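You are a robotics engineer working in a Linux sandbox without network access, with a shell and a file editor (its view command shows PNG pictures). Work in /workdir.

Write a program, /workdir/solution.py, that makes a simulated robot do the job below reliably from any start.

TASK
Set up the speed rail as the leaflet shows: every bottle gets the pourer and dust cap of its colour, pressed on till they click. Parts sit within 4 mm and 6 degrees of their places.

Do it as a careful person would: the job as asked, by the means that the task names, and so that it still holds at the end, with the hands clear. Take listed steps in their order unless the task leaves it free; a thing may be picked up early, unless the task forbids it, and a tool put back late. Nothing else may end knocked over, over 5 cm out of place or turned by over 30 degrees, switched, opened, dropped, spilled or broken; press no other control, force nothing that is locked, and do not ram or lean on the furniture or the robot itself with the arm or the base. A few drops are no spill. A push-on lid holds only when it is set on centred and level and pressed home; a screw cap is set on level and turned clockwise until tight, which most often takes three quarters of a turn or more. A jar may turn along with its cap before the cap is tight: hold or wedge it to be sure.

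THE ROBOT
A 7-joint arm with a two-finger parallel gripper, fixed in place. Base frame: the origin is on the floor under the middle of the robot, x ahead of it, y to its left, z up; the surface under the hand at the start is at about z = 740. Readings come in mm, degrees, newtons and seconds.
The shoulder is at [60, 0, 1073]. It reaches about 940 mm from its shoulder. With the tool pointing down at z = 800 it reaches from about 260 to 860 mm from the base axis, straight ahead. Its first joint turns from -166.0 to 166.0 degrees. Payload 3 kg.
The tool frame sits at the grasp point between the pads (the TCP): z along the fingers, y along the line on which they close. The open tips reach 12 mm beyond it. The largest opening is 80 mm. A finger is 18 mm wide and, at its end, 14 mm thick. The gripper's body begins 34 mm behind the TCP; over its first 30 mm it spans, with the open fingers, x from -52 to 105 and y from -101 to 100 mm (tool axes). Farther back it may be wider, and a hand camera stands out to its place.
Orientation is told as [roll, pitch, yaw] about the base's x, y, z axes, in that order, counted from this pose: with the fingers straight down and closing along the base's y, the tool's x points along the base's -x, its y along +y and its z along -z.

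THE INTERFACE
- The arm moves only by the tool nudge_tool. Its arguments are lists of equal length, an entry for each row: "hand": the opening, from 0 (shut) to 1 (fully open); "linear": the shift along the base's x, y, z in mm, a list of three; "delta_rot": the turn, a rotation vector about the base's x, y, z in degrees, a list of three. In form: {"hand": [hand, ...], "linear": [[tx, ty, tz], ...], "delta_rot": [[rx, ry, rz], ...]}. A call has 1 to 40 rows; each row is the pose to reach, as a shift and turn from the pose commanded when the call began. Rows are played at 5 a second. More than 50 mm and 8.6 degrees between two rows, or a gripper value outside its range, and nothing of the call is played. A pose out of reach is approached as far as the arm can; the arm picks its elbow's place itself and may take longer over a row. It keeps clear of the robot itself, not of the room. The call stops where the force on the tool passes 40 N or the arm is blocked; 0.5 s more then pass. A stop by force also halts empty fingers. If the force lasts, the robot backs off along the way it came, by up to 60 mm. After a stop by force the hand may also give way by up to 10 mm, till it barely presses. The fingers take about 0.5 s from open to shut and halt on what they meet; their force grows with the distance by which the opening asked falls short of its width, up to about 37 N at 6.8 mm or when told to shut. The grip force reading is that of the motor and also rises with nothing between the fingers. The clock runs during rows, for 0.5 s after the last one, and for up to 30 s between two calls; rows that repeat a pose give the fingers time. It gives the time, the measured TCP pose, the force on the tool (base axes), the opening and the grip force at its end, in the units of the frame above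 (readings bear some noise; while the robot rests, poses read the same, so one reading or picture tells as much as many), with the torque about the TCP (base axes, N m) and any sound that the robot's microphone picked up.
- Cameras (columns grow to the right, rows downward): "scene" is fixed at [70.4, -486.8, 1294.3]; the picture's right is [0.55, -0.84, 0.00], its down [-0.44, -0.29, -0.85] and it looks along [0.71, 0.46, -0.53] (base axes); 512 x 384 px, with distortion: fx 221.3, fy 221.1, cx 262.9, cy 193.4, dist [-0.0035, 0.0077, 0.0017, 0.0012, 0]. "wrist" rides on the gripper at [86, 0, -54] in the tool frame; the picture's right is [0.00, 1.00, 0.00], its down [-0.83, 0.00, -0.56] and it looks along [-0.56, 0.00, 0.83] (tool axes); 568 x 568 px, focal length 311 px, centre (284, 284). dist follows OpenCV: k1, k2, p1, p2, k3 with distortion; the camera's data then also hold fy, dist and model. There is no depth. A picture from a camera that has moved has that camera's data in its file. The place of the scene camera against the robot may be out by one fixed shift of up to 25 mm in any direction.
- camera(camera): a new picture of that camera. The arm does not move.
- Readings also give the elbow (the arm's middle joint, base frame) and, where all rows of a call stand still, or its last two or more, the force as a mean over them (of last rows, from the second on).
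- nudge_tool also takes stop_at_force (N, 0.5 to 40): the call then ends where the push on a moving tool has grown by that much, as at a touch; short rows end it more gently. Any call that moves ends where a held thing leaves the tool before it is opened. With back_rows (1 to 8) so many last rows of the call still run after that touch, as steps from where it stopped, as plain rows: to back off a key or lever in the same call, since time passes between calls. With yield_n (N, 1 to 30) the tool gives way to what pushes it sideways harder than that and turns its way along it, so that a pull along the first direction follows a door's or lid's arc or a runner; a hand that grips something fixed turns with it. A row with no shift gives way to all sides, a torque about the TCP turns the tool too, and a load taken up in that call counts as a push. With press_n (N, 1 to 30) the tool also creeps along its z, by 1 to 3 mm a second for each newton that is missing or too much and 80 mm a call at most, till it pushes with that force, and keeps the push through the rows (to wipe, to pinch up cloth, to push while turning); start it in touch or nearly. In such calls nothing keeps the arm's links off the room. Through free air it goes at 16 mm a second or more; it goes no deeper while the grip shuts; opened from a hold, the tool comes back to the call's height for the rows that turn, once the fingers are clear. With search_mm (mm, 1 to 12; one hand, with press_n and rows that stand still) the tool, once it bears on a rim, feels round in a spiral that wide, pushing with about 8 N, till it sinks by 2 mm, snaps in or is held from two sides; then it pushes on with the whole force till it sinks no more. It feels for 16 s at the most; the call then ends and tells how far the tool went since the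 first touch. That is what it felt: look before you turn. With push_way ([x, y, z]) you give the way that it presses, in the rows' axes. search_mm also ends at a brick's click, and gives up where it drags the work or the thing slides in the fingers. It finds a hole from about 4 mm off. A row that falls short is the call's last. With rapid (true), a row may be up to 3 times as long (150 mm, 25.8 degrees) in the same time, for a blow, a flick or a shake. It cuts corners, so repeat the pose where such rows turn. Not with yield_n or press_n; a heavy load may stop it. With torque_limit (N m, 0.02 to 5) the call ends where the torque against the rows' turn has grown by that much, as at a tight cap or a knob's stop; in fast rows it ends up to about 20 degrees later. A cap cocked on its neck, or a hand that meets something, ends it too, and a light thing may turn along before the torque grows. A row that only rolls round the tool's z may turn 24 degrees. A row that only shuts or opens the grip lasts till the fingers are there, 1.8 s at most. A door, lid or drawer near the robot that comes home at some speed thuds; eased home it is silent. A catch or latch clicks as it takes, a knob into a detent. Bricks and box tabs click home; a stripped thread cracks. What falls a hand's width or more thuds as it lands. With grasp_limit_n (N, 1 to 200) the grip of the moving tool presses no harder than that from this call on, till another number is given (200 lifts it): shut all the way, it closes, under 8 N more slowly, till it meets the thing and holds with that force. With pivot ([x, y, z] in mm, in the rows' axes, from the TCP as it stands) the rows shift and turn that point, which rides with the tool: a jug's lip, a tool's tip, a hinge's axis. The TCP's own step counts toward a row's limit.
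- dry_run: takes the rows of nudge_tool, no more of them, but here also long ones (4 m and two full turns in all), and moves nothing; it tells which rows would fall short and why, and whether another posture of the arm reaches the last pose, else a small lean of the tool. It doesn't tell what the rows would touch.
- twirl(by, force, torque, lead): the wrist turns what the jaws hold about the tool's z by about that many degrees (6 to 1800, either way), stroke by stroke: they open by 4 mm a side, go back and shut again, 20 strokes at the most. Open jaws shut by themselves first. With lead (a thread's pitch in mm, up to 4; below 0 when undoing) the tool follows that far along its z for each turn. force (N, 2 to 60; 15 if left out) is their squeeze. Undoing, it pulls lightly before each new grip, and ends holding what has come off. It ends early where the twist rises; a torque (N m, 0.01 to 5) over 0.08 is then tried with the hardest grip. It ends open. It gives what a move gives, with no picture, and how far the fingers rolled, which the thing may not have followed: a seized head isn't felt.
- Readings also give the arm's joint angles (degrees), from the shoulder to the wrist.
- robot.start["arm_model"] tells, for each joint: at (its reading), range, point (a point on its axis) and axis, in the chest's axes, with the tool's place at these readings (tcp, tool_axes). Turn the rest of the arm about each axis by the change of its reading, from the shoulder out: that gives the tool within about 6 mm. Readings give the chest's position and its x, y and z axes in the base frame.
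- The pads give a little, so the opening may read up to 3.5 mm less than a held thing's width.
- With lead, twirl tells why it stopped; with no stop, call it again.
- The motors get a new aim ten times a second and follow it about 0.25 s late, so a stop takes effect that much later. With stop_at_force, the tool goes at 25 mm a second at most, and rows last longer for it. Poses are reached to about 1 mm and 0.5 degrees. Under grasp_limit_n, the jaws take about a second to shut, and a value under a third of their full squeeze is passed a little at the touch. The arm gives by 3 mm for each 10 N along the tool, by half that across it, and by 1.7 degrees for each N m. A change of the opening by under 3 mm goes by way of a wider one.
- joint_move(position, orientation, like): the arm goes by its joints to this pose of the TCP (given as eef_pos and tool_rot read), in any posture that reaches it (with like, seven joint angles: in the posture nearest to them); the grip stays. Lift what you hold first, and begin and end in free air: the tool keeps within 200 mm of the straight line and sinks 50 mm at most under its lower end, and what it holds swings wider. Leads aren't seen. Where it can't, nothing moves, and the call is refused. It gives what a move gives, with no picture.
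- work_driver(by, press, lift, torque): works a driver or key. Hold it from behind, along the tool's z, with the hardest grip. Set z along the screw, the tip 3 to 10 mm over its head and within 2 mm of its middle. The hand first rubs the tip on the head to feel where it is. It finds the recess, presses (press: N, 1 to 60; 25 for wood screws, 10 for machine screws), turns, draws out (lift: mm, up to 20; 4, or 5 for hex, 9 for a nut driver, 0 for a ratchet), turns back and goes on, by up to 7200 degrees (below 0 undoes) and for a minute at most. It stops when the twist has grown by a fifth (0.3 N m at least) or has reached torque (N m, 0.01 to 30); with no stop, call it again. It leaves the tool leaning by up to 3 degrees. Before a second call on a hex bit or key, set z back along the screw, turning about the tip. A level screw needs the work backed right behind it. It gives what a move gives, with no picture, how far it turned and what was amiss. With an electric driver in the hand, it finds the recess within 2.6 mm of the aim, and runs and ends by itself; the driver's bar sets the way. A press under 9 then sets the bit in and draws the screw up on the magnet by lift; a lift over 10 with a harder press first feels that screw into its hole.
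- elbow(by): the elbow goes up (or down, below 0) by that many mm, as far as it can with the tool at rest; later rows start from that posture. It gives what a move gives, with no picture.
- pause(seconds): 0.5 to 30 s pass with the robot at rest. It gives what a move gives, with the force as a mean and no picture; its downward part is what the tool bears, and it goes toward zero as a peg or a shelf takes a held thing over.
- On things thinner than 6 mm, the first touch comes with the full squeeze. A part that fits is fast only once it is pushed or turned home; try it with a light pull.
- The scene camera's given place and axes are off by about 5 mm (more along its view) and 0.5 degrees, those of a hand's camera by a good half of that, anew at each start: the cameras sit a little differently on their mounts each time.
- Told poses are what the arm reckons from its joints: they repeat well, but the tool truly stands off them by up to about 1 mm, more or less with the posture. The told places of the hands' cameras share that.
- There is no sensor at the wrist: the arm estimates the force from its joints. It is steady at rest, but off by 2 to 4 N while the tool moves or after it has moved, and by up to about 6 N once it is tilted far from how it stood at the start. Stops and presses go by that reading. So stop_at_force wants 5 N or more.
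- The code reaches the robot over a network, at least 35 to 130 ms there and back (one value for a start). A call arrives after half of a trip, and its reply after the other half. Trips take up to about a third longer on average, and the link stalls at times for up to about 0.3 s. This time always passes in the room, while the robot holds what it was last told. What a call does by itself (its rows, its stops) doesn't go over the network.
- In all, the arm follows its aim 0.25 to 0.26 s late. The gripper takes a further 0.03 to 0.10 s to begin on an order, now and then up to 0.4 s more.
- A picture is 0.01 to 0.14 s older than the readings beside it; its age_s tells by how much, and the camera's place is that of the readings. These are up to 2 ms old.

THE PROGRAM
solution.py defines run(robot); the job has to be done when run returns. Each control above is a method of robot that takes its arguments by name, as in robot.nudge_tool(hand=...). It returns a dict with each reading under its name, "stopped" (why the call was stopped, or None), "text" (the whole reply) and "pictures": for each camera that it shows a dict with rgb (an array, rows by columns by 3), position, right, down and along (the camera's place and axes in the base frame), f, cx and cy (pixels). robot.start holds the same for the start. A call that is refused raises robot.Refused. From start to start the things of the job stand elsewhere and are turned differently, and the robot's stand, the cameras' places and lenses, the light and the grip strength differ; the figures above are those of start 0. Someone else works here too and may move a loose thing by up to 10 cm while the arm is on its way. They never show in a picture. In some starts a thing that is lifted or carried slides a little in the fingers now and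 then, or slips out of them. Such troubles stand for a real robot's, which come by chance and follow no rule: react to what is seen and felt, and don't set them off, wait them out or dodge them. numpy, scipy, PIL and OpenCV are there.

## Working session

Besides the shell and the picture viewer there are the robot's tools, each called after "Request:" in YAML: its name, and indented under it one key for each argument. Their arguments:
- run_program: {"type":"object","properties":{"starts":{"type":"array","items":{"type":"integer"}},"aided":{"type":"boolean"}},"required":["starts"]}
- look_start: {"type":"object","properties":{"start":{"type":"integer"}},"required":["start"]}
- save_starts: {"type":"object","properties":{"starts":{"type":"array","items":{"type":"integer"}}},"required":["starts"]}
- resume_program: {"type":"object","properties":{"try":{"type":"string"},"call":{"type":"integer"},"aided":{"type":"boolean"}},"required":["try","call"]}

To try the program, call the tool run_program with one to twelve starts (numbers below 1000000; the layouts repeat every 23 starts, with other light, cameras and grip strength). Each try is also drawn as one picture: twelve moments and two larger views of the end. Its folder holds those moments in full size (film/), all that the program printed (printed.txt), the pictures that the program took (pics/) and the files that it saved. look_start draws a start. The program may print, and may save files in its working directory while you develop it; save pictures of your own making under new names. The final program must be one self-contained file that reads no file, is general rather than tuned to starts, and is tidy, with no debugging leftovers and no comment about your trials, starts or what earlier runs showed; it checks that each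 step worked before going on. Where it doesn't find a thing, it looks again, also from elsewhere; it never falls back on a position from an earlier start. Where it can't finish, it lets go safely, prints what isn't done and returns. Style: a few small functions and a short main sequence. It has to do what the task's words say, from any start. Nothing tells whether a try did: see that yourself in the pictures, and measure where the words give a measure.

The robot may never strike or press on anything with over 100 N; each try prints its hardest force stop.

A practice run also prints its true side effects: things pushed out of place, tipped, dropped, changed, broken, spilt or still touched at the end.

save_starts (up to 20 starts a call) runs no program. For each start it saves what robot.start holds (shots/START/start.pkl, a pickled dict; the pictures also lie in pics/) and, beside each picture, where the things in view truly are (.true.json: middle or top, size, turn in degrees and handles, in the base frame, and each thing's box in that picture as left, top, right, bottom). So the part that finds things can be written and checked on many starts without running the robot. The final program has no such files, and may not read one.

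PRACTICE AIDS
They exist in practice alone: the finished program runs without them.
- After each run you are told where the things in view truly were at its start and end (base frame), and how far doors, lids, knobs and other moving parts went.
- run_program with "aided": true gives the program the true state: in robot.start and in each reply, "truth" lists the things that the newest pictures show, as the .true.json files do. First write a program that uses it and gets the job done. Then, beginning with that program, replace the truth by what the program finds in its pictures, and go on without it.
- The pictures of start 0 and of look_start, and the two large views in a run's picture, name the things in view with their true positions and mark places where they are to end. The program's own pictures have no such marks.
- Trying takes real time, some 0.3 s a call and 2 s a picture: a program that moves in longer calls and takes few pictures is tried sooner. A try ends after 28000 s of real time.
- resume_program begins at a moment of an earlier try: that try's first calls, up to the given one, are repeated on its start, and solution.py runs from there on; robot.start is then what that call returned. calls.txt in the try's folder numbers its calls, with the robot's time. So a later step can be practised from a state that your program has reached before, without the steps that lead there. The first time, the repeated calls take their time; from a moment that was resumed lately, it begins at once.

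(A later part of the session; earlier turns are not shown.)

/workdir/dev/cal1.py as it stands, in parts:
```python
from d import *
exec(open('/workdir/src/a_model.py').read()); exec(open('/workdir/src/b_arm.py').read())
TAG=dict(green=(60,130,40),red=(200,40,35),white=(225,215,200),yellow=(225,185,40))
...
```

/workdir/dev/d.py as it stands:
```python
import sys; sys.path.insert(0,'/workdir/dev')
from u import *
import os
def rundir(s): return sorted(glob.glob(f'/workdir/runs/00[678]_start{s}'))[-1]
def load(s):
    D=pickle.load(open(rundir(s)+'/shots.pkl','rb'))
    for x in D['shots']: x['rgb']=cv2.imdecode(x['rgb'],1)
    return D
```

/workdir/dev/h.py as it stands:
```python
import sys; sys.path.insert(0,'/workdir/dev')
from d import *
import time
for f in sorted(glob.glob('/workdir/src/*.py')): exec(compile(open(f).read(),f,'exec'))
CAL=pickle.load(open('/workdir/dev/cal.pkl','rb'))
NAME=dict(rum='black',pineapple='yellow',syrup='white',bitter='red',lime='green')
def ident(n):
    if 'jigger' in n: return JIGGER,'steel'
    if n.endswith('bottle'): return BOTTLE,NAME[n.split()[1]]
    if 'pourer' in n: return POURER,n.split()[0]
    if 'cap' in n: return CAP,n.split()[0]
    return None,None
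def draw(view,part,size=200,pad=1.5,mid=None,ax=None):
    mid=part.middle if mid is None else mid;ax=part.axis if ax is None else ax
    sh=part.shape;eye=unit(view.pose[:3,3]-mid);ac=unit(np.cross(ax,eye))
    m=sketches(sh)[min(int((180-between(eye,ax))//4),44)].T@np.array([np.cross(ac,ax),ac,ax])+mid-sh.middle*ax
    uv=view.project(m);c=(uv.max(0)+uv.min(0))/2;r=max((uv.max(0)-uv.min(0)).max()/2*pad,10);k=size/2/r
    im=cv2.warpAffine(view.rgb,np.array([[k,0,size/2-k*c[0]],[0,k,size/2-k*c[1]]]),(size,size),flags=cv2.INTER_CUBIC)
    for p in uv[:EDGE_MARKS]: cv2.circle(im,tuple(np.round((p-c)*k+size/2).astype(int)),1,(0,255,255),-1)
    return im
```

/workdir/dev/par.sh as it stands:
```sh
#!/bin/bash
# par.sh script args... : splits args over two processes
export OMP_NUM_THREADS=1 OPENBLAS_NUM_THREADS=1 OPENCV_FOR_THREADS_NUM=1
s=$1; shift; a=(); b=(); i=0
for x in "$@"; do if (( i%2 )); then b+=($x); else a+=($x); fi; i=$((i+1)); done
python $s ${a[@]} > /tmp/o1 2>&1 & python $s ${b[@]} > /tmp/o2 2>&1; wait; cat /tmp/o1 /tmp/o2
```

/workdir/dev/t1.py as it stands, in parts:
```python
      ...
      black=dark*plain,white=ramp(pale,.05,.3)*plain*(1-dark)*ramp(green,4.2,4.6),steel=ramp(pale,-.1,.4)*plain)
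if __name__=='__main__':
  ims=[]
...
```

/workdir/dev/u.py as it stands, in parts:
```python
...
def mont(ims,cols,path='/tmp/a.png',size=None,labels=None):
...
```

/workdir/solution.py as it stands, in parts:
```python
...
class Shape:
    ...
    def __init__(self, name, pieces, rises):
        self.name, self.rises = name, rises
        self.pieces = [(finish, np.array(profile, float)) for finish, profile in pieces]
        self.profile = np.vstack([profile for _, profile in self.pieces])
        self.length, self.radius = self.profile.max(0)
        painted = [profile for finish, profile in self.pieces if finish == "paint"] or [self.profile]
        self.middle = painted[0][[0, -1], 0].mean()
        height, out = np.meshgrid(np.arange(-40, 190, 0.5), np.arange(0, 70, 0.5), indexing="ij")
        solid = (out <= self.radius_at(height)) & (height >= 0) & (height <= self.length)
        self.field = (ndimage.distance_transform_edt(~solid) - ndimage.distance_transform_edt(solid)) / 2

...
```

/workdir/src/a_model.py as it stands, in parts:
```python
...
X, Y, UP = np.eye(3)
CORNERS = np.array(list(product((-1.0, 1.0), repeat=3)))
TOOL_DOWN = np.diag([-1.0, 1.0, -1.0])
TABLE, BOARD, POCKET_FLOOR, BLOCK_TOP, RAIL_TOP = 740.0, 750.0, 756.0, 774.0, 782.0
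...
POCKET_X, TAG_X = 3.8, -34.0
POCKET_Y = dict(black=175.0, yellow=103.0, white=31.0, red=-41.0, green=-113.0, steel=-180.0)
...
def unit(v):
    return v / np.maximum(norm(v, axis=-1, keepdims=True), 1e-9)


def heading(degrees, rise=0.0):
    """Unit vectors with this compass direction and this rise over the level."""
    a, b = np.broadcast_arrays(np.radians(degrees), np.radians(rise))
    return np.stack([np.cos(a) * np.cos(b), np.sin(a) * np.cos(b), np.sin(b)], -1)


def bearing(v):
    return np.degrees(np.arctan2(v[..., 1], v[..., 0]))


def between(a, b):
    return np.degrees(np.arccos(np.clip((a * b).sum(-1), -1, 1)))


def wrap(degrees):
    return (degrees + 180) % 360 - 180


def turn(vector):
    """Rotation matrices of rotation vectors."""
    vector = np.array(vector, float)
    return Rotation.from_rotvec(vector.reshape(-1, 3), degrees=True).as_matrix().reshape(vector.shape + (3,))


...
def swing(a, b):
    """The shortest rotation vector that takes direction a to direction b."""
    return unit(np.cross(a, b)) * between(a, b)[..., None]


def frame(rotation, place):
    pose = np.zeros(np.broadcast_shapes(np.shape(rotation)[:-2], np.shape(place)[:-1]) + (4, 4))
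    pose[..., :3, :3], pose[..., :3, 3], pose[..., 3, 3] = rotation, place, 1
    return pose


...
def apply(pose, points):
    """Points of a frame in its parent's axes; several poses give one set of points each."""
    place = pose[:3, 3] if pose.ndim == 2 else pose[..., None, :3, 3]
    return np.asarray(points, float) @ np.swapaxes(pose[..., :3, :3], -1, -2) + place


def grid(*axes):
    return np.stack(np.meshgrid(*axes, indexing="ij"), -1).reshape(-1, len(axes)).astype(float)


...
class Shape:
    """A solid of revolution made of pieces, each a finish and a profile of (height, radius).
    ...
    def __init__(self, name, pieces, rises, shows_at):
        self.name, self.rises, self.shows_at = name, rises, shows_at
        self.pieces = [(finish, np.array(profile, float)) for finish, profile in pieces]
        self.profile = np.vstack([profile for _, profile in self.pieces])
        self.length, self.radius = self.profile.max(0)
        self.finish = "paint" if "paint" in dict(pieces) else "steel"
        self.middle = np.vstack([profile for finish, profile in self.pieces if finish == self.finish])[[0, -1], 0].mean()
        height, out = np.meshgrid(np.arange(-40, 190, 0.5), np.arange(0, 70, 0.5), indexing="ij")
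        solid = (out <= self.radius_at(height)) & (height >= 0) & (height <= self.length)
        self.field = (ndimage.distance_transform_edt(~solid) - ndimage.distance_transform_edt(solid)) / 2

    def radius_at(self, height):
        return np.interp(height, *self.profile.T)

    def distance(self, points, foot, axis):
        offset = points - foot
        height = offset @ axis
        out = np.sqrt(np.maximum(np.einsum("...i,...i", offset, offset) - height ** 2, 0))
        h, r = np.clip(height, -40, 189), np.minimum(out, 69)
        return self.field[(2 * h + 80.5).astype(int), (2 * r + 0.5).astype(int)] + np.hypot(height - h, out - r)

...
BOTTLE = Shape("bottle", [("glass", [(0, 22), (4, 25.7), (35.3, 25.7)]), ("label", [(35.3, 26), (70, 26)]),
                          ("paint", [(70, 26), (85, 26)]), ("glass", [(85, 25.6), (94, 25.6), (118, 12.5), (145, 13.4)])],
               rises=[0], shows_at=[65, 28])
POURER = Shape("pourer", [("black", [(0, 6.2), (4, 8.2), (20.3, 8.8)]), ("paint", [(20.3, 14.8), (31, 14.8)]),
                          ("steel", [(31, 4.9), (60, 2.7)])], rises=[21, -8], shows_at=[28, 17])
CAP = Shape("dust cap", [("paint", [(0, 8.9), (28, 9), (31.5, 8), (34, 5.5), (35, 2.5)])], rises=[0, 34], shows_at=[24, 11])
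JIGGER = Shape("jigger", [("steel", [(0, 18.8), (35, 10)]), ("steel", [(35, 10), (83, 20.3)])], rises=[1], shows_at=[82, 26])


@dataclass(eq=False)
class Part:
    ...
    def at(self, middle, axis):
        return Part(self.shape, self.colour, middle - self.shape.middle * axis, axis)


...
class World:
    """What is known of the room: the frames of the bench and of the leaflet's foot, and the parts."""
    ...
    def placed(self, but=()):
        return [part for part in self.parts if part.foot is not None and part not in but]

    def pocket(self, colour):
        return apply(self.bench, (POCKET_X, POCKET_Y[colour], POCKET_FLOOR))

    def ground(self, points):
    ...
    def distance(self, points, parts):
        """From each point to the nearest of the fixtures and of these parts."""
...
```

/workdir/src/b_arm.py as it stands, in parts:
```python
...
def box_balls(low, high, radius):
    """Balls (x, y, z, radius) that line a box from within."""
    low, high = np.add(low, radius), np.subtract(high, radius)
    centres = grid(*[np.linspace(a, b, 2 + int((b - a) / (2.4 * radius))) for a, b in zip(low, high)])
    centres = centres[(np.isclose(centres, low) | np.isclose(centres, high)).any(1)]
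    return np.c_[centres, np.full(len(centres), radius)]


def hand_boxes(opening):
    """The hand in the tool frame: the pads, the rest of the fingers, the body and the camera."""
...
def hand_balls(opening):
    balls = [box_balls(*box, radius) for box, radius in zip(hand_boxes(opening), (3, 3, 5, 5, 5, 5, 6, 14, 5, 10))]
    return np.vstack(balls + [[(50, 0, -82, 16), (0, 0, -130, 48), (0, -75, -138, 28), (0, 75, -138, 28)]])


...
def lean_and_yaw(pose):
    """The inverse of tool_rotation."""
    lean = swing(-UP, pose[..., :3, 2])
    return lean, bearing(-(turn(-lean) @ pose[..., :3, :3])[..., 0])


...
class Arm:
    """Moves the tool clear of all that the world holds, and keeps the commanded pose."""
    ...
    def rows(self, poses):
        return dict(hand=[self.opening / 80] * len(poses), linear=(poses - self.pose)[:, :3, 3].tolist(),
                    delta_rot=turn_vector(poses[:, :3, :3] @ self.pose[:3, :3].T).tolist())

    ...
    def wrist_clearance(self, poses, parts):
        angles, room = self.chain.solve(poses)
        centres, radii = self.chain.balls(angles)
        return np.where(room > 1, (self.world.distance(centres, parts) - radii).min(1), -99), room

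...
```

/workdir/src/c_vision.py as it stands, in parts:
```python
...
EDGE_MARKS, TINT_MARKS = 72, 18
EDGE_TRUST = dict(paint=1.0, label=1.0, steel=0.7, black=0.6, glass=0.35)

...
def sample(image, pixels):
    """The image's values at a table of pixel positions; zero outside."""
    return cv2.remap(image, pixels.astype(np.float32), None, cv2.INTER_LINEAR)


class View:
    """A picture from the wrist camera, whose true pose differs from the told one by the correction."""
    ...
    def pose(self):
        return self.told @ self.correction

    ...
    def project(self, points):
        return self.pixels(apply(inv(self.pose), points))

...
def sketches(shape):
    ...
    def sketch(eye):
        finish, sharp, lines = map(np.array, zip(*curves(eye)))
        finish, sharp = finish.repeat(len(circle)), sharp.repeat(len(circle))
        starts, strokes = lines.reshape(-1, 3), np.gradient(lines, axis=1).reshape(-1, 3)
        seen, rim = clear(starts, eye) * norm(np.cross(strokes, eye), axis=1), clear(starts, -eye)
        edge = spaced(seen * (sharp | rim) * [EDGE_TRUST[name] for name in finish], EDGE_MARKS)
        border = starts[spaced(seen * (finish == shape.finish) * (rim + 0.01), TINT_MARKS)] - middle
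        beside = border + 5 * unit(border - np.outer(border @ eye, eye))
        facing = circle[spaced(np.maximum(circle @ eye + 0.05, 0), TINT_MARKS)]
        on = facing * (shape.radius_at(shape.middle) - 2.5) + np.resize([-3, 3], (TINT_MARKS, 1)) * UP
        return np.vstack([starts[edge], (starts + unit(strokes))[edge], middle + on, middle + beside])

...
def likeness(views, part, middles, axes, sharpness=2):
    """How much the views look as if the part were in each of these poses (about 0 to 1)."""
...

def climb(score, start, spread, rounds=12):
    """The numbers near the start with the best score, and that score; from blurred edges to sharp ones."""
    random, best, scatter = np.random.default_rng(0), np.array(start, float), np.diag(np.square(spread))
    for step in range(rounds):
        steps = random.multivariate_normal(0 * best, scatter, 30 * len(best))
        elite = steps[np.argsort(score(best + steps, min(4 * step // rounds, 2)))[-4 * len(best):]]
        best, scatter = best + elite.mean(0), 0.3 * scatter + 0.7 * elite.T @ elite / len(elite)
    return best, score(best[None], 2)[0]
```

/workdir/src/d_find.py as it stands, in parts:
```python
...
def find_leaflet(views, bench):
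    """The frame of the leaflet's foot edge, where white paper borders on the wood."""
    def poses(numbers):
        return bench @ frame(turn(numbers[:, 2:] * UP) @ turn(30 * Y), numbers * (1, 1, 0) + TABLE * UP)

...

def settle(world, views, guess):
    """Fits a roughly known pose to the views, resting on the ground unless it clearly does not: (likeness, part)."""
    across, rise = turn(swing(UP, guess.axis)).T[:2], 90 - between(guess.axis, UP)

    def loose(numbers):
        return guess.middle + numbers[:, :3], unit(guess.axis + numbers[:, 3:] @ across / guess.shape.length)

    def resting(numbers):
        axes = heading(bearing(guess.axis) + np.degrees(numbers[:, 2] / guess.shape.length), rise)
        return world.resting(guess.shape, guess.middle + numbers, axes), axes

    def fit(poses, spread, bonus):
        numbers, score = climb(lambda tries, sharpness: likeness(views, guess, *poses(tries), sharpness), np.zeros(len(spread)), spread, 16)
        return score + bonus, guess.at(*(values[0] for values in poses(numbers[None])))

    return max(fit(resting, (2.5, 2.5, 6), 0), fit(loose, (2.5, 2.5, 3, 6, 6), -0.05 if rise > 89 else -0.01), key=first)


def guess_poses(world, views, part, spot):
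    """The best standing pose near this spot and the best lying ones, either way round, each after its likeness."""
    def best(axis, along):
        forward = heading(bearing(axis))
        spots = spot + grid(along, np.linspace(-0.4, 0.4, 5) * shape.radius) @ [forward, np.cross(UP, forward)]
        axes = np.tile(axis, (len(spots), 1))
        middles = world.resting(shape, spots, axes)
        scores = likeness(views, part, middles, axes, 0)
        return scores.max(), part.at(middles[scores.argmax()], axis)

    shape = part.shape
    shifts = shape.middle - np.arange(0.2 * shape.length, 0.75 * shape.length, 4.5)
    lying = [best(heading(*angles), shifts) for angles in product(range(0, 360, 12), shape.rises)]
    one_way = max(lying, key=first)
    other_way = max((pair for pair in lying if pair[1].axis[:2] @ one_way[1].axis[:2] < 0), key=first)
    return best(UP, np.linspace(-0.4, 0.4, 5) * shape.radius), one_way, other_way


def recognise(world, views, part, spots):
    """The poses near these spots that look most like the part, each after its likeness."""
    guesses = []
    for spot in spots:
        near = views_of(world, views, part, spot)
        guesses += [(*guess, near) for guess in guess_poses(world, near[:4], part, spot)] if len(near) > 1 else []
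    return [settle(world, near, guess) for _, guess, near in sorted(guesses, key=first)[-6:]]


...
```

```bash
cd /workdir && python - <<'EOF'
s=open('src/a_model.py').read()
a=s.index('JIGGER = Shape');b=s.index('@dataclass(eq=False)')
s=s[:a]+'''JIGGER = Shape("jigger", [("mirror", [(0, 18.8), (35, 10), (77, 19)]), ("paint", [(77, 19), (83, 20.3)])],
               rises=[1], shows_at=[82, 26])


'''+s[b:]
s=s.replace('''        self.finish = "paint" if "paint" in dict(pieces) else "steel"
        self.middle = np.vstack([profile for finish, profile in self.pieces if finish == self.finish])[[0, -1], 0].mean()
''','''        self.middle = dict(self.pieces)["paint"][[0, -1], 0].mean()
''')
open('src/a_model.py','w').write(s)
s=open('src/c_vision.py').read()
s=s.replace("steel=0.7, black=0.6, glass=0.35)","steel=0.7, black=0.6, glass=0.7, mirror=0.4)").replace("finish == shape.finish",'finish == "paint"')
open('src/c_vision.py','w').write(s)
s=open('src/d_find.py').read()
a=s.index('def settle');b=s.index('def guess_poses')
s=s[:a]+'''def fit_pose(views, part, poses, spread):
    """The best of a family of poses, each made from a row of numbers near zero: (likeness, part)."""
    numbers, score = climb(lambda rows, sharpness: likeness(views, part, *poses(rows), sharpness), np.zeros(len(spread)), spread)
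    return score, part.at(*(values[0] for values in poses(numbers[None])))


def settle(views, guess):
    """Fits a roughly known pose to the views; its height and slope change only if that is clearly better."""
    across, rise = turn(swing(UP, guess.axis)).T[:2], 90 - between(guess.axis, UP)

    def slid(rows):
        return guess.middle + rows * (1, 1, 0), heading(bearing(guess.axis) + np.degrees(rows[:, 2] / guess.shape.length), rise)

    def loose(rows):
        return level.middle + rows[:, :3], unit(level.axis + rows[:, 3:] @ across / guess.shape.length)

    score, level = fit_pose(views, guess, slid, (3, 3, 6))
    better, tilted = fit_pose(views, guess, loose, (2, 2, 3, 5, 5))
    return (better, tilted) if better > score + (0.06 if rise > 89 else 0.015) else (score, level)


'''+s[b:]
s=s.replace("settle(world, near, guess)","settle(near, guess)")
open('src/d_find.py','w').write(s)
s=open('src/c_vision.py').read()
s=s.replace("rounds=12","rounds=16").replace("min(4 * step // rounds, 2)","(step > 0) + (step > 6)").replace("30 * len(best))","40 * len(best))")
open('src/c_vision.py','w').write(s)
EOF
cd dev; cat > t7.py <<'EOF'
# close views: recognise from a spot near the truth
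from h import *
for s in map(int,sys.argv[1:]):
    D=load(s);C,B=CAL[s];R={}
    w=World([],B);w.leaflet=find_leaflet([View(x,C,80) for x in D['shots'] if x['tag'] in('over','cal','survey')],B)
    for n in D['truth']:
        X_=[x for x in D['shots'] if x['tag']==n];V=[View(x,C,80) for x in X_]
        ts=[t for x in X_ for t in x['truth'] if t['name']==n]
        if not ts or norm(np.subtract(ts[0]['centre'],ts[-1]['centre']))>3: continue
        t=ts[-1];p=Part(*ident(n));cen=np.array(t['centre'])
        F=sorted([settle(V,g) for _,g in guess_poses(w,V,p,cen+(2,-1,0))],key=first)[::-1]
        sc,f=F[0];e=f.foot+f.axis*f.shape.length/2-cen;dt=between(f.axis,UP)-t['tilt']
        other=max([a for a,g in F if between(g.axis,f.axis)>30],default=0)
        R[n]=(sc,other,f.foot,f.axis,e,dt,t)
        if norm(e)>2.5 or abs(dt)>3 or sc<.5 or sc-other<.1: print(s,n,t['tilt'],e,'%.0f sc %.2f other %.2f'%(dt,sc,other),flush=True)
    pickle.dump((w.leaflet,R),open(f'close{s}.pkl','wb'))
EOF
time ./par.sh t7.py $(seq 0 22)
```

```text
2 small syrup bottle 91 [ 1.05 -0.68 -0.01] -1 sc 0.59 other 0.52
2 red dust cap 90 [ 0.67 -0.58 -1.09] -3 sc 0.75 other 0.65
6 small rum bottle 90 [-0.71 -0.55 -1.01] -0 sc 0.67 other 0.57
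10 short jigger 88 [ 0.59  0.2  -1.09] 1 sc 0.49 other 0.40
14 green dust cap 56 [ 0.51 -0.42 -0.84] -2 sc 0.76 other 0.72
16 small syrup bottle 90 [-0.24 -0.31  0.  ] 0 sc 0.66 other 0.58
18 yellow pourer 98 [-0.36  0.29 -1.14] 3 sc 0.64 other 0.55
1 small rum bottle 91 [-0.51 -2.68 -0.32] -0 sc 0.71 other 0.57
1 black dust cap 90 [ 0.89 -1.48 -0.99] -0 sc 0.72 other 0.63
3 red dust cap 90 [-0.02 -0.5   0.  ] 0 sc 0.80 other 0.72
5 red dust cap 56 [ 2.45  0.03 -1.14] -6 sc 0.74 other 0.66
9 small pineapple bottle 91 [-0.34 -1.48 -0.22] 0 sc 0.67 other 0.58
13 small bitter bottle 91 [-1.55  0.68 -0.4 ] -0 sc 0.70 other 0.61
13 red dust cap 90 [-0.29 -0.58 -1.24] -3 sc 0.88 other 0.79
15 red dust cap 0 [ 0.46 -0.18 -0.5 ] 0 sc 0.64 other 0.56
17 small syrup bottle 0 [-0.46  2.46  0.5 ] 0 sc 0.61 other 0.24
17 small bitter bottle 90 [-1.55  3.02  1.26] 1 sc 0.61 other 0.38
21 small syrup bottle 90 [-0.22  0.56  0.  ] 0 sc 0.61 other 0.55
real	1m25.833s
user	2m38.547s
sys	0m5.606s
```

```bash
cd /workdir/dev; cat > t8.py <<'EOF'
from h import *
ims=[];lab=[]
for s in range(23):
    L,R=pickle.load(open(f'close{s}.pkl','rb'));D=None;C,B=CAL[s]
    for n,(sc,o,foot,ax,e,dt,t) in R.items():
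        if t['tilt']>10:
            print(s,n,apply(inv(B),foot).round(),'head',round(wrap(bearing(ax)-bearing(B[:3,0]))),'rise',round(90-between(ax,UP)), 'leaf',(inv(B)@L)[:2,3].round(1) if 'cap' in n else '')
        if t['tilt']>10 and ('cap' in n or s==10 and 'jig' in n):
            D=D or load(s)
            for x in D['shots']:
                if x['tag']==n: ims.append(draw(View(x,C,80),Part(*ident(n),foot,ax),250,2));lab.append(s)
mont(ims,6,labels=lab)
EOF
python t8.py
```

```text
0 short jigger [-185. -321.  757.] head 176 rise 3 leaf 
1 small rum bottle [  10. -400.  766.] head -91 rise -1 leaf 
1 small syrup bottle [-208. -233.  766.] head -177 rise -1 leaf 
1 black dust cap [-173.  -12.  748.] head 175 rise 0 leaf [151.9   6.9]
1 white pourer [-194.   90.  747.] head -148 rise 21 leaf 
2 small rum bottle [ 116. -393.  765.] head -87 rise 0 leaf 
2 small syrup bottle [ 153. -281.  766.] head 2 rise 0 leaf 
2 red dust cap [-168. -258.  747.] head 178 rise 3 leaf [150.7 -21. ]
3 small rum bottle [ 146. -305.  766.] head 2 rise -1 leaf 
3 short jigger [ -60. -381.  758.] head -87 rise 2 leaf 
3 white pourer [-170. -105.  747.] head -168 rise 19 leaf 
3 red dust cap [-168.  -90.  749.] head 173 rise 0 leaf [150.   -5.9]
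3 green dust cap [-171. -263.  748.] head -177 rise 0 leaf [150.   -5.9]
5 small rum bottle [  33. -401.  765.] head -86 rise 0 leaf 
5 small lime bottle [ 78. 395. 766.] head 90 rise 0 leaf 
5 red dust cap [ 125. -141.  747.] head 0 rise 40 leaf [146.5  -4. ]
6 small rum bottle [-181. -324.  765.] head 180 rise 0 leaf 
7 short jigger [  15. -387.  757.] head -91 rise 3 leaf 
8 small pineapple bottle [ 27. 416. 766.] head 87 rise 0 leaf 
8 red pourer [-101.   40.  757.] head -7 rise 21 leaf 
9 small rum bottle [ -47. -403.  767.] head -83 rise -1 leaf 
9 small pineapple bottle [-195.   -5.  766.] head -178 rise -1 leaf 
10 short jigger [-169.  -29.  758.] head 179 rise 1 leaf 
11 white pourer [-101.  126.  755.] head 10 rise 22 leaf 
11 green pourer [-198. -149.  746.] head -173 rise 21 leaf 
12 short jigger [-182. -193.  759.] head 178 rise 1 leaf 
13 small rum bottle [ 143. -371.  766.] head 0 rise -1 leaf 
13 small pineapple bottle [-191.  286.  767.] head 180 rise -1 leaf 
13 small bitter bottle [ 97. 412. 766.] head 84 rise -1 leaf 
13 red dust cap [ 148. -315.  747.] head 10 rise 3 leaf [148.5  52.2]
14 green pourer [-102.   79.  756.] head 4 rise 21 leaf 
14 green dust cap [124. -55. 748.] head 0 rise 36 leaf [145.6  -0.3]
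16 small syrup bottle [-194. -169.  766.] head -176 rise 0 leaf 
16 black pourer [-193.  -38.  747.] head 161 rise 19 leaf 
17 small bitter bottle [ -5. 393. 768.] head 89 rise -1 leaf 
17 short jigger [-176. -301.  758.] head -174 rise 1 leaf 
18 small rum bottle [  15. -395.  766.] head -90 rise 0 leaf 
18 yellow pourer [-162.  164.  760.] head -180 rise -11 leaf 
19 small rum bottle [ -27. -415.  766.] head -91 rise 0 leaf 
19 short jigger [ 140. -273.  758.] head 0 rise 3 leaf 
19 black pourer [-164.   38.  759.] head 177 rise -10 leaf 
20 green pourer [-101.  186.  757.] head -4 rise 21 leaf 
21 small syrup bottle [-192.  -51.  766.] head 178 rise 0 leaf 
21 small lime bottle [ 37. 407. 765.] head 84 rise 0 leaf 
22 small lime bottle [153. 244. 770.] head -1 rise -3 leaf 
```

View /tmp/a.png

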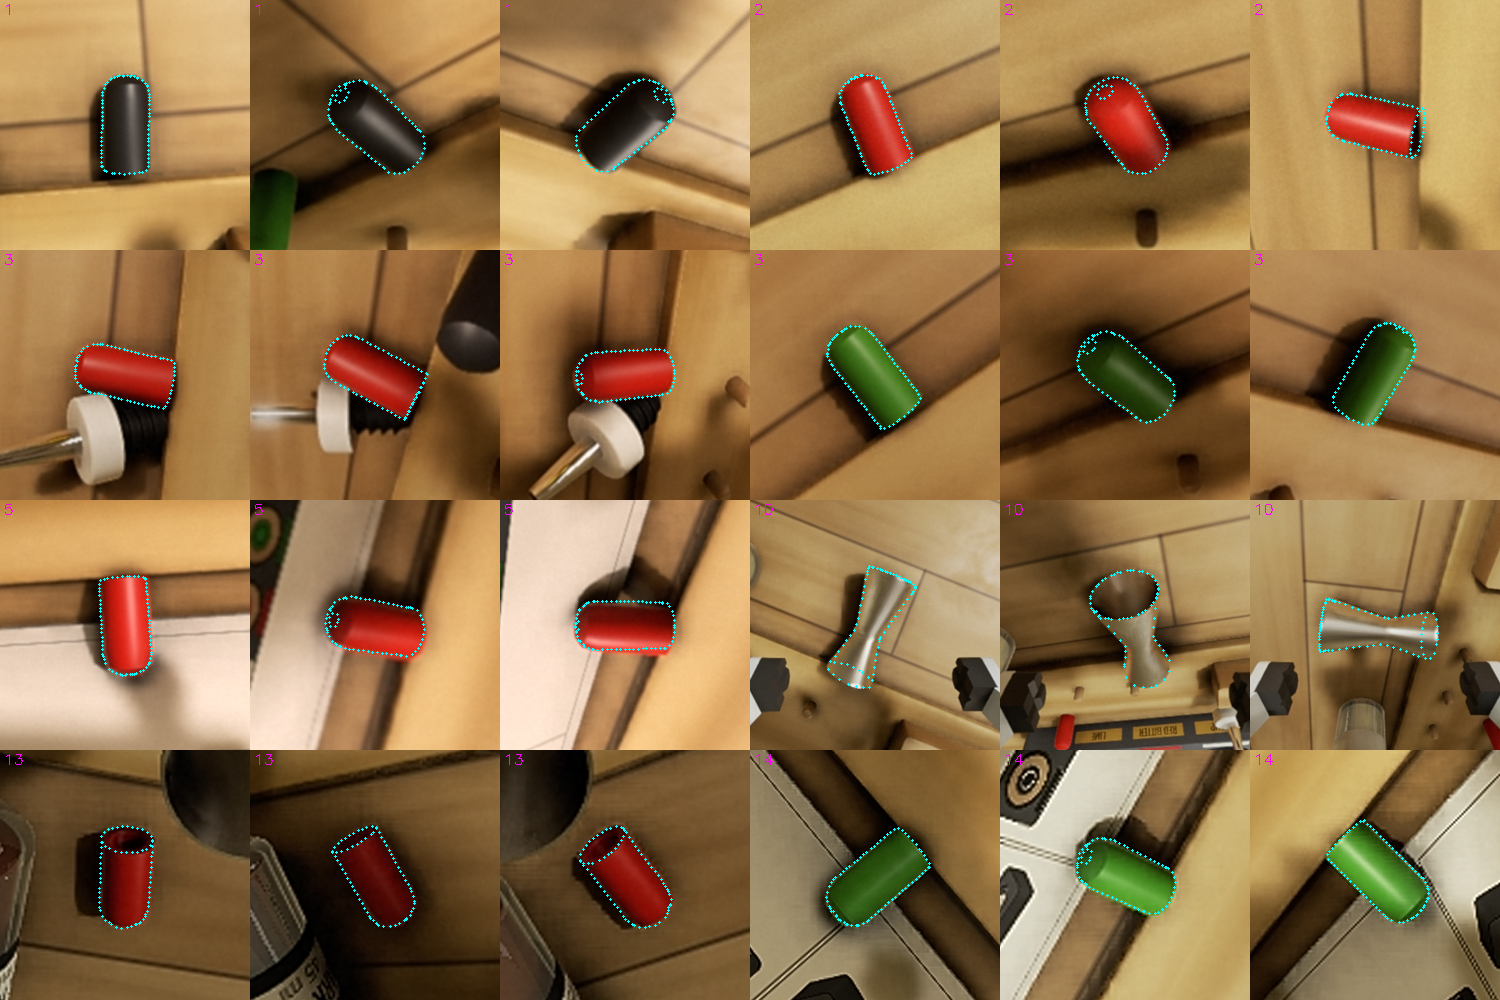

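```bash
cd /workdir; sed -i 's/(28, 9), (31.5, 8), (34, 5.5), (35, 2.5)/(28, 9), (32, 7.7), (35, 0.5)/' src/a_model.py; cd dev; cat > t9.py <<'EOF'
from h import *
ims=[]
for nm in NAME:
  k=0
  for s in (4,7,10,11,12,14,15,20):
    L,R=pickle.load(open(f'close{s}.pkl','rb'));D=load(s);C,B=CAL[s];n=f'small {nm} bottle'
    sc,o,foot,ax,e,dt,t=R[n]
    for x in D['shots']:
        if x['cam']!='wrist':continue
        v=View(x,C,80);mid=foot+UP*60;eye=v.pose[:3,3]-mid
        if k<6 and 35<between(unit(eye),UP) and norm(eye)<300 and abs(wrap(bearing(eye)-t['yaw']+90))<60 and sample(v.free,v.project(mid+26*CORNERS)[None]).min()>0:
            g=grid(np.arange(88,32,-.4),np.arange(-130,130,.5))
            im=sample(v.rgb,v.project(foot+g[:,:1]*UP+26*heading(t['yaw']-90+g[:,1])).reshape(140,520,2));k+=1
            for a in range(-120,121,20): im[:8 if a else 25,260+2*a]=(0,255,255)
            cv2.circle(im,(int(260+2*wrap(bearing(eye)-t['yaw']+90)),135),3,(0,0,255),-1)
            ims.append(im)
            if k%2==0:break
  ims+=[ims[-1]*0]*(6-k)
mont(ims,3)
EOF
python t9.py
```

```text
(no output)
```

View /tmp/a.png

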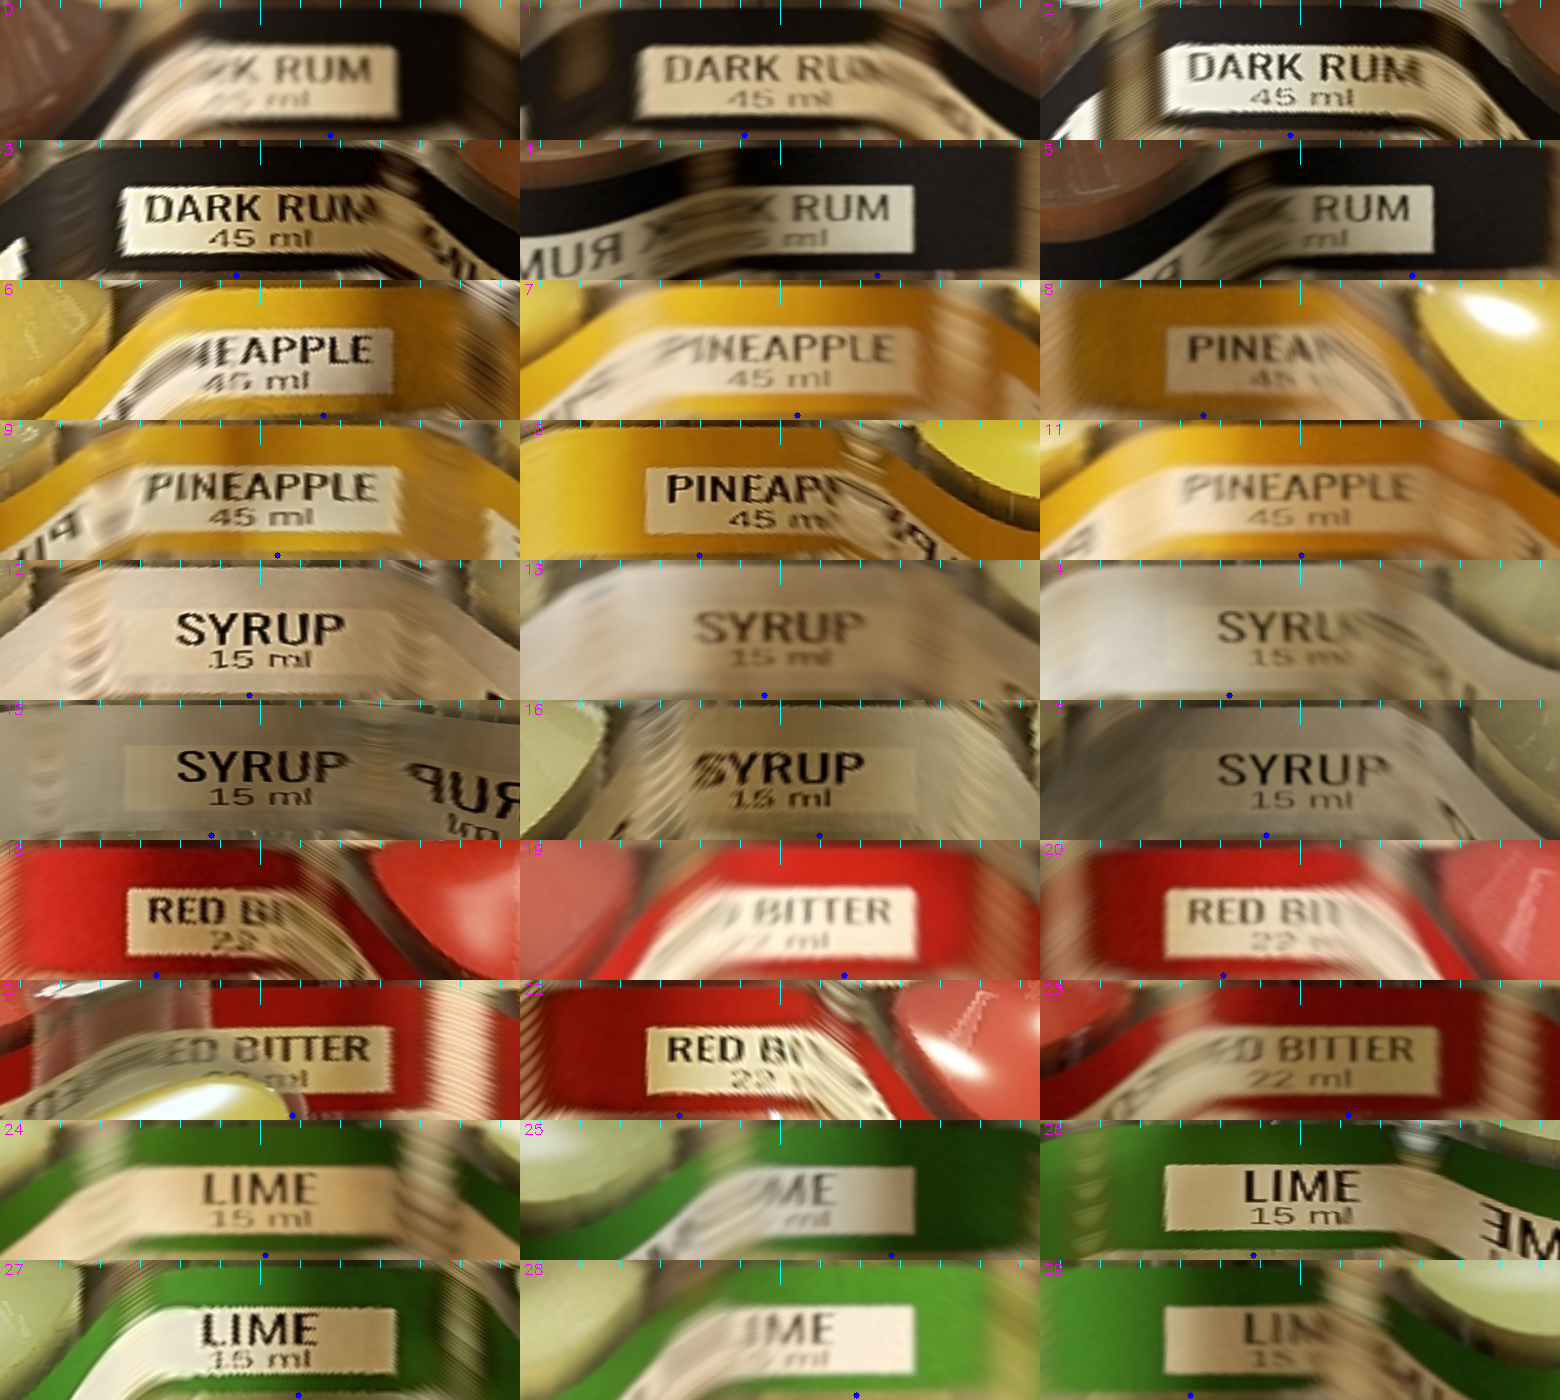

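```bash
cd /workdir
python - <<'EOF'
import pickle,numpy as np
s=pickle.load(open('/workdir/shots/0/start.pkl','rb'));print(s['arm_model'])
EOF
cat > src/e_plan.py <<'EOF'


# ---------------------------------------------------------------- planning how to move a part

# Where the pads may pinch each shape: (height, cost). Costs from ASIDE_ONLY on are too loose for seating it.
ASIDE_ONLY = 40
PINCHES = {BOTTLE: [(131, 0), (86, 8), (74, 8), (60, 10), (40, 40), (22, 50)], POURER: [(28.5, 0), (25.5, 2), (44, 45)],
           CAP: [(24, 0), (19, 2), (12, 40)], JIGGER: [(68, 0), (54, 3), (35, 40)]}
FINGER_BALLS = sum(len(box_balls(*box, radius)) for box, radius in zip(hand_boxes(0), (3, 3, 5, 5, 5, 5)))


@dataclass
class Hold:
    """A way to hold a shape: the tool's pose beside the upright shape, which may be turned about its axis."""
    pose: np.ndarray
    width: float
    widest: float
    cost: float


@dataclass
class Stance:
    """A pose of the tool at a part, and how far the fingers open there."""
    cost: float = np.inf
    pose: np.ndarray = None
    opening: int = 0


@cache
def holds(shape):
    found = []
    for (height, cost), slant, shallow in product(PINCHES[shape], range(-140, 141, 10), (0, 3, 5.5)):
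        rotation, across = turn(slant * Y) @ TOOL_DOWN, abs(np.sin(np.radians(slant)))
        pose = frame(rotation, height * UP - 3 * rotation[:, 2] + shallow * np.sign(slant) * X)
        x, _, z = apply(pose, grid(range(-9, 10), [0], range(-6, 13))).T
        width = 2 * np.sqrt(np.max(shape.radius_at(z) ** 2 - x ** 2))
        balls = hand_balls(round(width))
        balls = balls[balls[:, 3] > 3]
        room = min((shape.distance(apply(pose, balls[:, :3]), -drop * UP, UP) - balls[:, 3]).min() for drop in (0, 10))
        leverage = abs(height - 58) * across / 3 if shape is BOTTLE else 0
        if room > 2.5 and (across > 0.4 or not shallow):
            widest = 2 * shape.radius_at(np.arange(z.min(), shape.length)).max()
            found.append(Hold(pose, width, widest, cost + leverage + 1.5 * shallow))
    return found


def all_round(hold, part):
    """The tool's poses for this hold all round the part, and what each costs by the tool's lean."""
    poses = frame(turn(swing(UP, part.axis)), part.foot) @ frame(turn(np.arange(0, 360, 7.5)[:, None] * UP), np.zeros(3)) @ hold.pose
    lean, skew = between(poses[:, :3, 2], -UP), abs(poses[:, 2, 1])
    usable = (lean < 76) & (skew < 0.45)
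    return poses[usable], (lean / 6 + lean ** 2 / 250 + 40 * skew)[usable]


def best_stance(arm, hold, part, others):
    """The easiest of the ways round the part that leave room for the hand and the arm."""
    def room(balls):
        return np.min(arm.world.distance(apply(poses, balls[:, :3]), others) - balls[:, 3], 1, initial=99)

    def crowding(room, least, scale):
        return np.where(room > least, scale / np.clip(room, least, 12 * least) - scale / 12 / least, np.inf)

    poses, cost = all_round(hold, part)
    cost = cost + crowding(room(hand_balls(0)[FINGER_BALLS:]), 3, 100)
    poses, cost = poses[cost < np.inf], cost[cost < np.inf]
    openings = round(hold.widest) + np.array([16, 8])
    fingers = np.array([crowding(room(hand_balls(opening)[:FINGER_BALLS]), 1.2, 25) for opening in openings]) + [[0], [6]]
    cost, openings = cost + fingers.min(0), openings[fingers.argmin(0)]
    poses, openings, cost = (values[cost < np.inf] for values in (poses, openings, cost))
    if not len(poses):
        return Stance()
    wrist, joints = arm.wrist_clearance(poses, others)
    twist = abs(wrap(lean_and_yaw(poses)[1] - bearing(poses[:, :3, 3])))
    cost = cost + crowding(wrist, 5, 100) + crowding(joints, 5, 100) + twist / 30
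    return Stance(cost.min(), poses[cost.argmin()], openings[cost.argmin()])


def plan_move(arm, part, goal, others, seating):
    """The stances in which to pick the part up and to let go of it at the goal, or None."""
    def least_cost(hold):
        return hold.cost + sum(np.min(all_round(hold, end)[1], initial=np.inf) for end in (part, goal))

    best, lowest = None, np.inf
    usable = [hold for hold in holds(part.shape) if hold.cost < ASIDE_ONLY or not seating]
    for least, hold in sorted(((least_cost(hold), hold) for hold in usable), key=first):
        if least >= lowest - 5:
            break
        pick = best_stance(arm, hold, part, others)
        if hold.cost + pick.cost < lowest:
            drop = best_stance(arm, hold, goal, others)
            if hold.cost + pick.cost + drop.cost < lowest:
                best, lowest = (hold, pick, drop), hold.cost + pick.cost + drop.cost
    return best
EOF
python - <<'EOF'
s=open('/workdir/src/a_model.py').read()
s=s.replace('''    def pocket(self, colour):
        return apply(self.bench, (POCKET_X, POCKET_Y[colour], POCKET_FLOOR))
''','''    def host(self, part):
        """The part on which this one sits in the end, if any."""
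        under = {POURER: BOTTLE, CAP: POURER}.get(part.shape)
        return next((other for other in self.parts if (other.shape, other.colour) == (under, part.colour)), None)

    def seated(self, part):
        """The part as it is to end."""
        host, pocket = self.host(part), apply(self.bench, (POCKET_X, POCKET_Y[part.colour], 0))
        x, y, _ = host.foot if host and host.done else pocket
        return Part(part.shape, part.colour, np.array([x, y, SEAT_HEIGHT[part.shape]]), UP)
''')
s=s.replace('''

@dataclass(eq=False)
class Part''','''SEAT_HEIGHT = {BOTTLE: POCKET_FLOOR, POURER: POCKET_FLOOR + 125, CAP: POCKET_FLOOR + 156, JIGGER: POCKET_FLOOR}


@dataclass(eq=False)
class Part''')
open('/workdir/src/a_model.py','w').write(s)
EOF
cd dev; cat > t10.py <<'EOF'
from h import *
class R: pass
def setup(s):
    L,Rr=pickle.load(open(f'/workdir/dev/close{s}.pkl','rb'));C,B=CAL[s]
    w=World([Part(*ident(n),r[2],r[3]) for n,r in Rr.items()],B,L)
    r=R();r.start=pickle.load(open(f'/workdir/shots/{s}/start.pkl','rb'))
    return w,Arm(r,w)
def desc(m):
    if not m: return 'NONE'
    h,p,d=m;sl=np.degrees(np.arctan2(-h.pose[0,2],-h.pose[2,2]));q=h.pose[:3,3]+3*h.pose[:3,2]
    return 'h%.0f sl%.0f off%.1f cost %.0f+%.0f+%.0f lean %.0f op %d'%(q[2],sl,abs(q[0]),h.cost,p.cost,d.cost,between(p.pose[:3,2],-UP),p.opening-h.widest)
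if __name__=='__main__':
  for s in map(int,sys.argv[1:]):
    w,arm=setup(s);order=[BOTTLE,POURER,CAP,JIGGER]
    for p in w.parts:
        t0=time.time()
        fut=[w.seated(o) if order.index(o.shape)<=order.index(p.shape) else o for o in w.parts if o is not p]
        m=plan_move(arm,p,w.seated(p),fut,True)
        if not m or sum(x.cost for x in m)>25:
            print(s,p,apply(inv(w.bench),p.foot).round()[:2],'lying %.0f'%wrap(bearing(p.axis)-bearing(w.bench[:3,0])) if p.axis[2]<.9 else '','| later',desc(m),'| now',desc(plan_move(arm,p,w.seated(p),w.placed([p]),True)),'%.0fs'%(time.time()-t0),flush=True)
EOF
python -c "
from h import *
print(len(hand_balls(0)),FINGER_BALLS,[len(holds(s)) for s in PINCHES])"; time ./par.sh t10.py 0 1 2 3 5 8 13 14
```

```text
{'at': [58.83, -49.57, -28.73, 153.15, -22.36, 73.94, 45.79], 'range': [[-164.0, 164.0], [-99.0, 99.0], [-164.0, 164.0], [6.0, 174.0], [-164.0, 164.0], [-33.0, 179.0], [-209.0, 119.0]], 'point': [[60.0, 0.0, 0.0], [60.0, 0.0, 0.0], [-64.5, -205.8, 204.9], [-6.3, -186.2, 260.0], [288.3, 71.4, 226.9], [288.3, 71.4, 226.9], [349.6, 134.5, 119.9]], 'axis': [[0.0, 0.0, 1.0], [-0.8556, 0.5176, 0.0], [-0.394, -0.6513, 0.6485], [-0.589, 0.7206, 0.3659], [0.6702, 0.6885, -0.2771], [-0.7165, 0.6976, 0.0004], [-0.0006, -0.0001, -1.0]], 'slides': [False, False, False, False, False, False, False], 'tcp': [349.6, 134.5, 19.9], 'tool_axes': [[-1.0, 0.0004, 0.0006], [0.0004, 1.0, -0.0001], [-0.0006, -0.0001, -1.0]]}
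298 92 [221, 218, 231, 176]
0 steel jigger [-185. -321.] lying 176 | later h68 sl-50 off0.0 cost 0+23+23 lean 37 op 15 | now h68 sl-50 off0.0 cost 0+23+22 lean 37 op 15 1s
2 black bottle [ 116. -393.] lying -87 | later NONE | now NONE 1s
2 white bottle [ 153. -281.] lying 2 | later NONE | now NONE 1s
2 black pourer [106. -15.]  | later NONE | now h28 sl-0 off0.0 cost 0+6+0 lean 1 op 16 1s
2 red pourer [145. 277.]  | later h28 sl30 off0.0 cost 0+32+16 lean 30 op 16 | now h28 sl20 off0.0 cost 0+13+5 lean 20 op 16 1s
2 red dust cap [-168. -258.] lying 178 | later h24 sl70 off5.5 cost 8+21+45 lean 17 op 16 | now h24 sl70 off5.5 cost 8+21+34 lean 17 op 16 1s
5 black bottle [  33. -401.] lying -86 | later h60 sl70 off0.0 cost 11+15+38 lean 20 op 16 | now h74 sl70 off0.0 cost 13+18+40 lean 20 op 16 2s
5 green bottle [ 78. 395.] lying 90 | later NONE | now NONE 1s
5 yellow pourer [171. 258.]  | later NONE | now NONE 2s
5 red pourer [145. 319.]  | later h28 sl30 off0.0 cost 0+29+16 lean 30 op 16 | now h28 sl-20 off0.0 cost 0+15+6 lean 20 op 16 1s
5 red dust cap [ 125. -141.] lying 0 | later NONE | now h24 sl-60 off5.5 cost 8+14+26 lean 10 op 16 1s
5 green dust cap [80. 17.]  | later NONE | now h24 sl-0 off0.0 cost 0+1+0 lean 0 op 16 1s
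13 black bottle [ 143. -371.] lying -0 | later NONE | now NONE 1s
13 yellow bottle [-191.  286.] lying 180 | later h131 sl-40 off0.0 cost 16+32+23 lean 51 op 16 | now h131 sl-50 off0.0 cost 19+23+20 lean 41 op 16 2s
13 red bottle [ 97. 412.] lying 84 | later NONE | now NONE 1s
13 yellow pourer [80. 30.]  | later h28 sl30 off5.5 cost 8+44+16 lean 30 op 16 | now h28 sl-0 off0.0 cost 0+1+0 lean 0 op 16 1s
13 white pourer [ 113. -166.]  | later h28 sl-10 off0.0 cost 0+25+5 lean 10 op 16 | now h28 sl-0 off0.0 cost 0+3+0 lean 0 op 16 0s
13 red dust cap [ 148. -315.] lying 10 | later NONE | now NONE 0s
13 green dust cap [ 69. -76.]  | later NONE | now h24 sl-0 off0.0 cost 0+10+0 lean 0 op 16 1s
1 black bottle [  10. -400.] lying -91 | later h60 sl70 off3.0 cost 15+31+36 lean 26 op 16 | now h74 sl70 off5.5 cost 21+35+39 lean 26 op 16 2s
1 white bottle [-208. -233.] lying -177 | later h131 sl-40 off0.0 cost 16+34+23 lean 51 op 16 | now h74 sl70 off0.0 cost 13+12+39 lean 21 op 16 2s
1 steel jigger [104.   6.]  | later h68 sl20 off0.0 cost 0+15+12 lean 20 op 15 | now h68 sl-0 off0.0 cost 0+0+0 lean 0 op 15 0s
1 black dust cap [-173.  -12.] lying 175 | later h24 sl70 off5.5 cost 8+38+34 lean 20 op 16 | now h24 sl70 off5.5 cost 8+39+34 lean 20 op 16 1s
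1 white pourer [-194.   90.] lying -148 | later h28 sl50 off3.0 cost 4+11+29 lean 19 op 16 | now h28 sl50 off3.0 cost 4+11+21 lean 19 op 16 2s
1 white dust cap [ 112. -159.]  | later h24 sl50 off3.0 cost 4+44+28 lean 50 op 16 | now h24 sl-0 off0.0 cost 0+2+0 lean 2 op 16 1s
1 red pourer [ 74. 144.]  | later NONE | now h28 sl-0 off0.0 cost 0+2+0 lean 0 op 16 1s
1 green pourer [ 90. -74.]  | later h28 sl30 off0.0 cost 0+39+10 lean 30 op 16 | now h28 sl-0 off0.0 cost 0+5+0 lean 0 op 16 1s
3 black bottle [ 146. -305.] lying 2 | later NONE | now NONE 1s
3 steel jigger [ -60. -381.] lying -87 | later h68 sl70 off0.0 cost 0+15+36 lean 18 op 15 | now h68 sl70 off0.0 cost 0+19+36 lean 19 op 15 2s
3 yellow dust cap [120. -99.]  | later NONE | now h24 sl-0 off0.0 cost 0+3+0 lean 1 op 16 1s
3 white pourer [-170. -105.] lying -168 | later h28 sl60 off5.5 cost 8+40+44 lean 21 op 8 | now h28 sl60 off5.5 cost 8+40+27 lean 21 op 8 1s
3 white dust cap [ 108. -177.]  | later h24 sl40 off0.0 cost 0+27+15 lean 40 op 16 | now h24 sl-0 off0.0 cost 0+2+0 lean 0 op 16 1s
3 red dust cap [-168.  -90.] lying 173 | later h24 sl-70 off5.5 cost 8+27+39 lean 20 op 16 | now NONE 1s
3 green dust cap [-171. -263.] lying -177 | later NONE | now NONE 0s
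8 yellow bottle [ 27. 416.] lying 87 | later NONE | now NONE 1s
8 steel jigger [ 83. -65.]  | later h68 sl-10 off0.0 cost 0+18+8 lean 10 op 15 | now h68 sl-0 off0.0 cost 0+0+0 lean 0 op 15 0s
8 white dust cap [117.  93.]  | later NONE | now h24 sl-0 off0.0 cost 0+3+0 lean 0 op 16 1s
8 red pourer [-101.   40.] lying -7 | later h26 sl-70 off5.5 cost 10+21+47 lean 1 op 16 | now h28 sl-50 off0.0 cost 0+13+20 lean 19 op 16 1s
14 black pourer [142. 246.]  | later NONE | now NONE 2s
14 black dust cap [78. 59.]  | later NONE | now h24 sl-0 off0.0 cost 0+1+0 lean 0 op 16 1s
14 yellow pourer [ 16. 430.]  | later h28 sl30 off0.0 cost 0+19+17 lean 30 op 16 | now NONE 2s
14 green pourer [-102.   79.] lying 4 | later h26 sl-70 off3.0 cost 6+20+35 lean 3 op 16 | now h28 sl-50 off3.0 cost 4+15+20 lean 20 op 16 1s
14 green dust cap [124. -55.] lying -0 | later NONE | now NONE 0s
real	0m26.185s
user	0m49.752s
sys	0m0.114s
```

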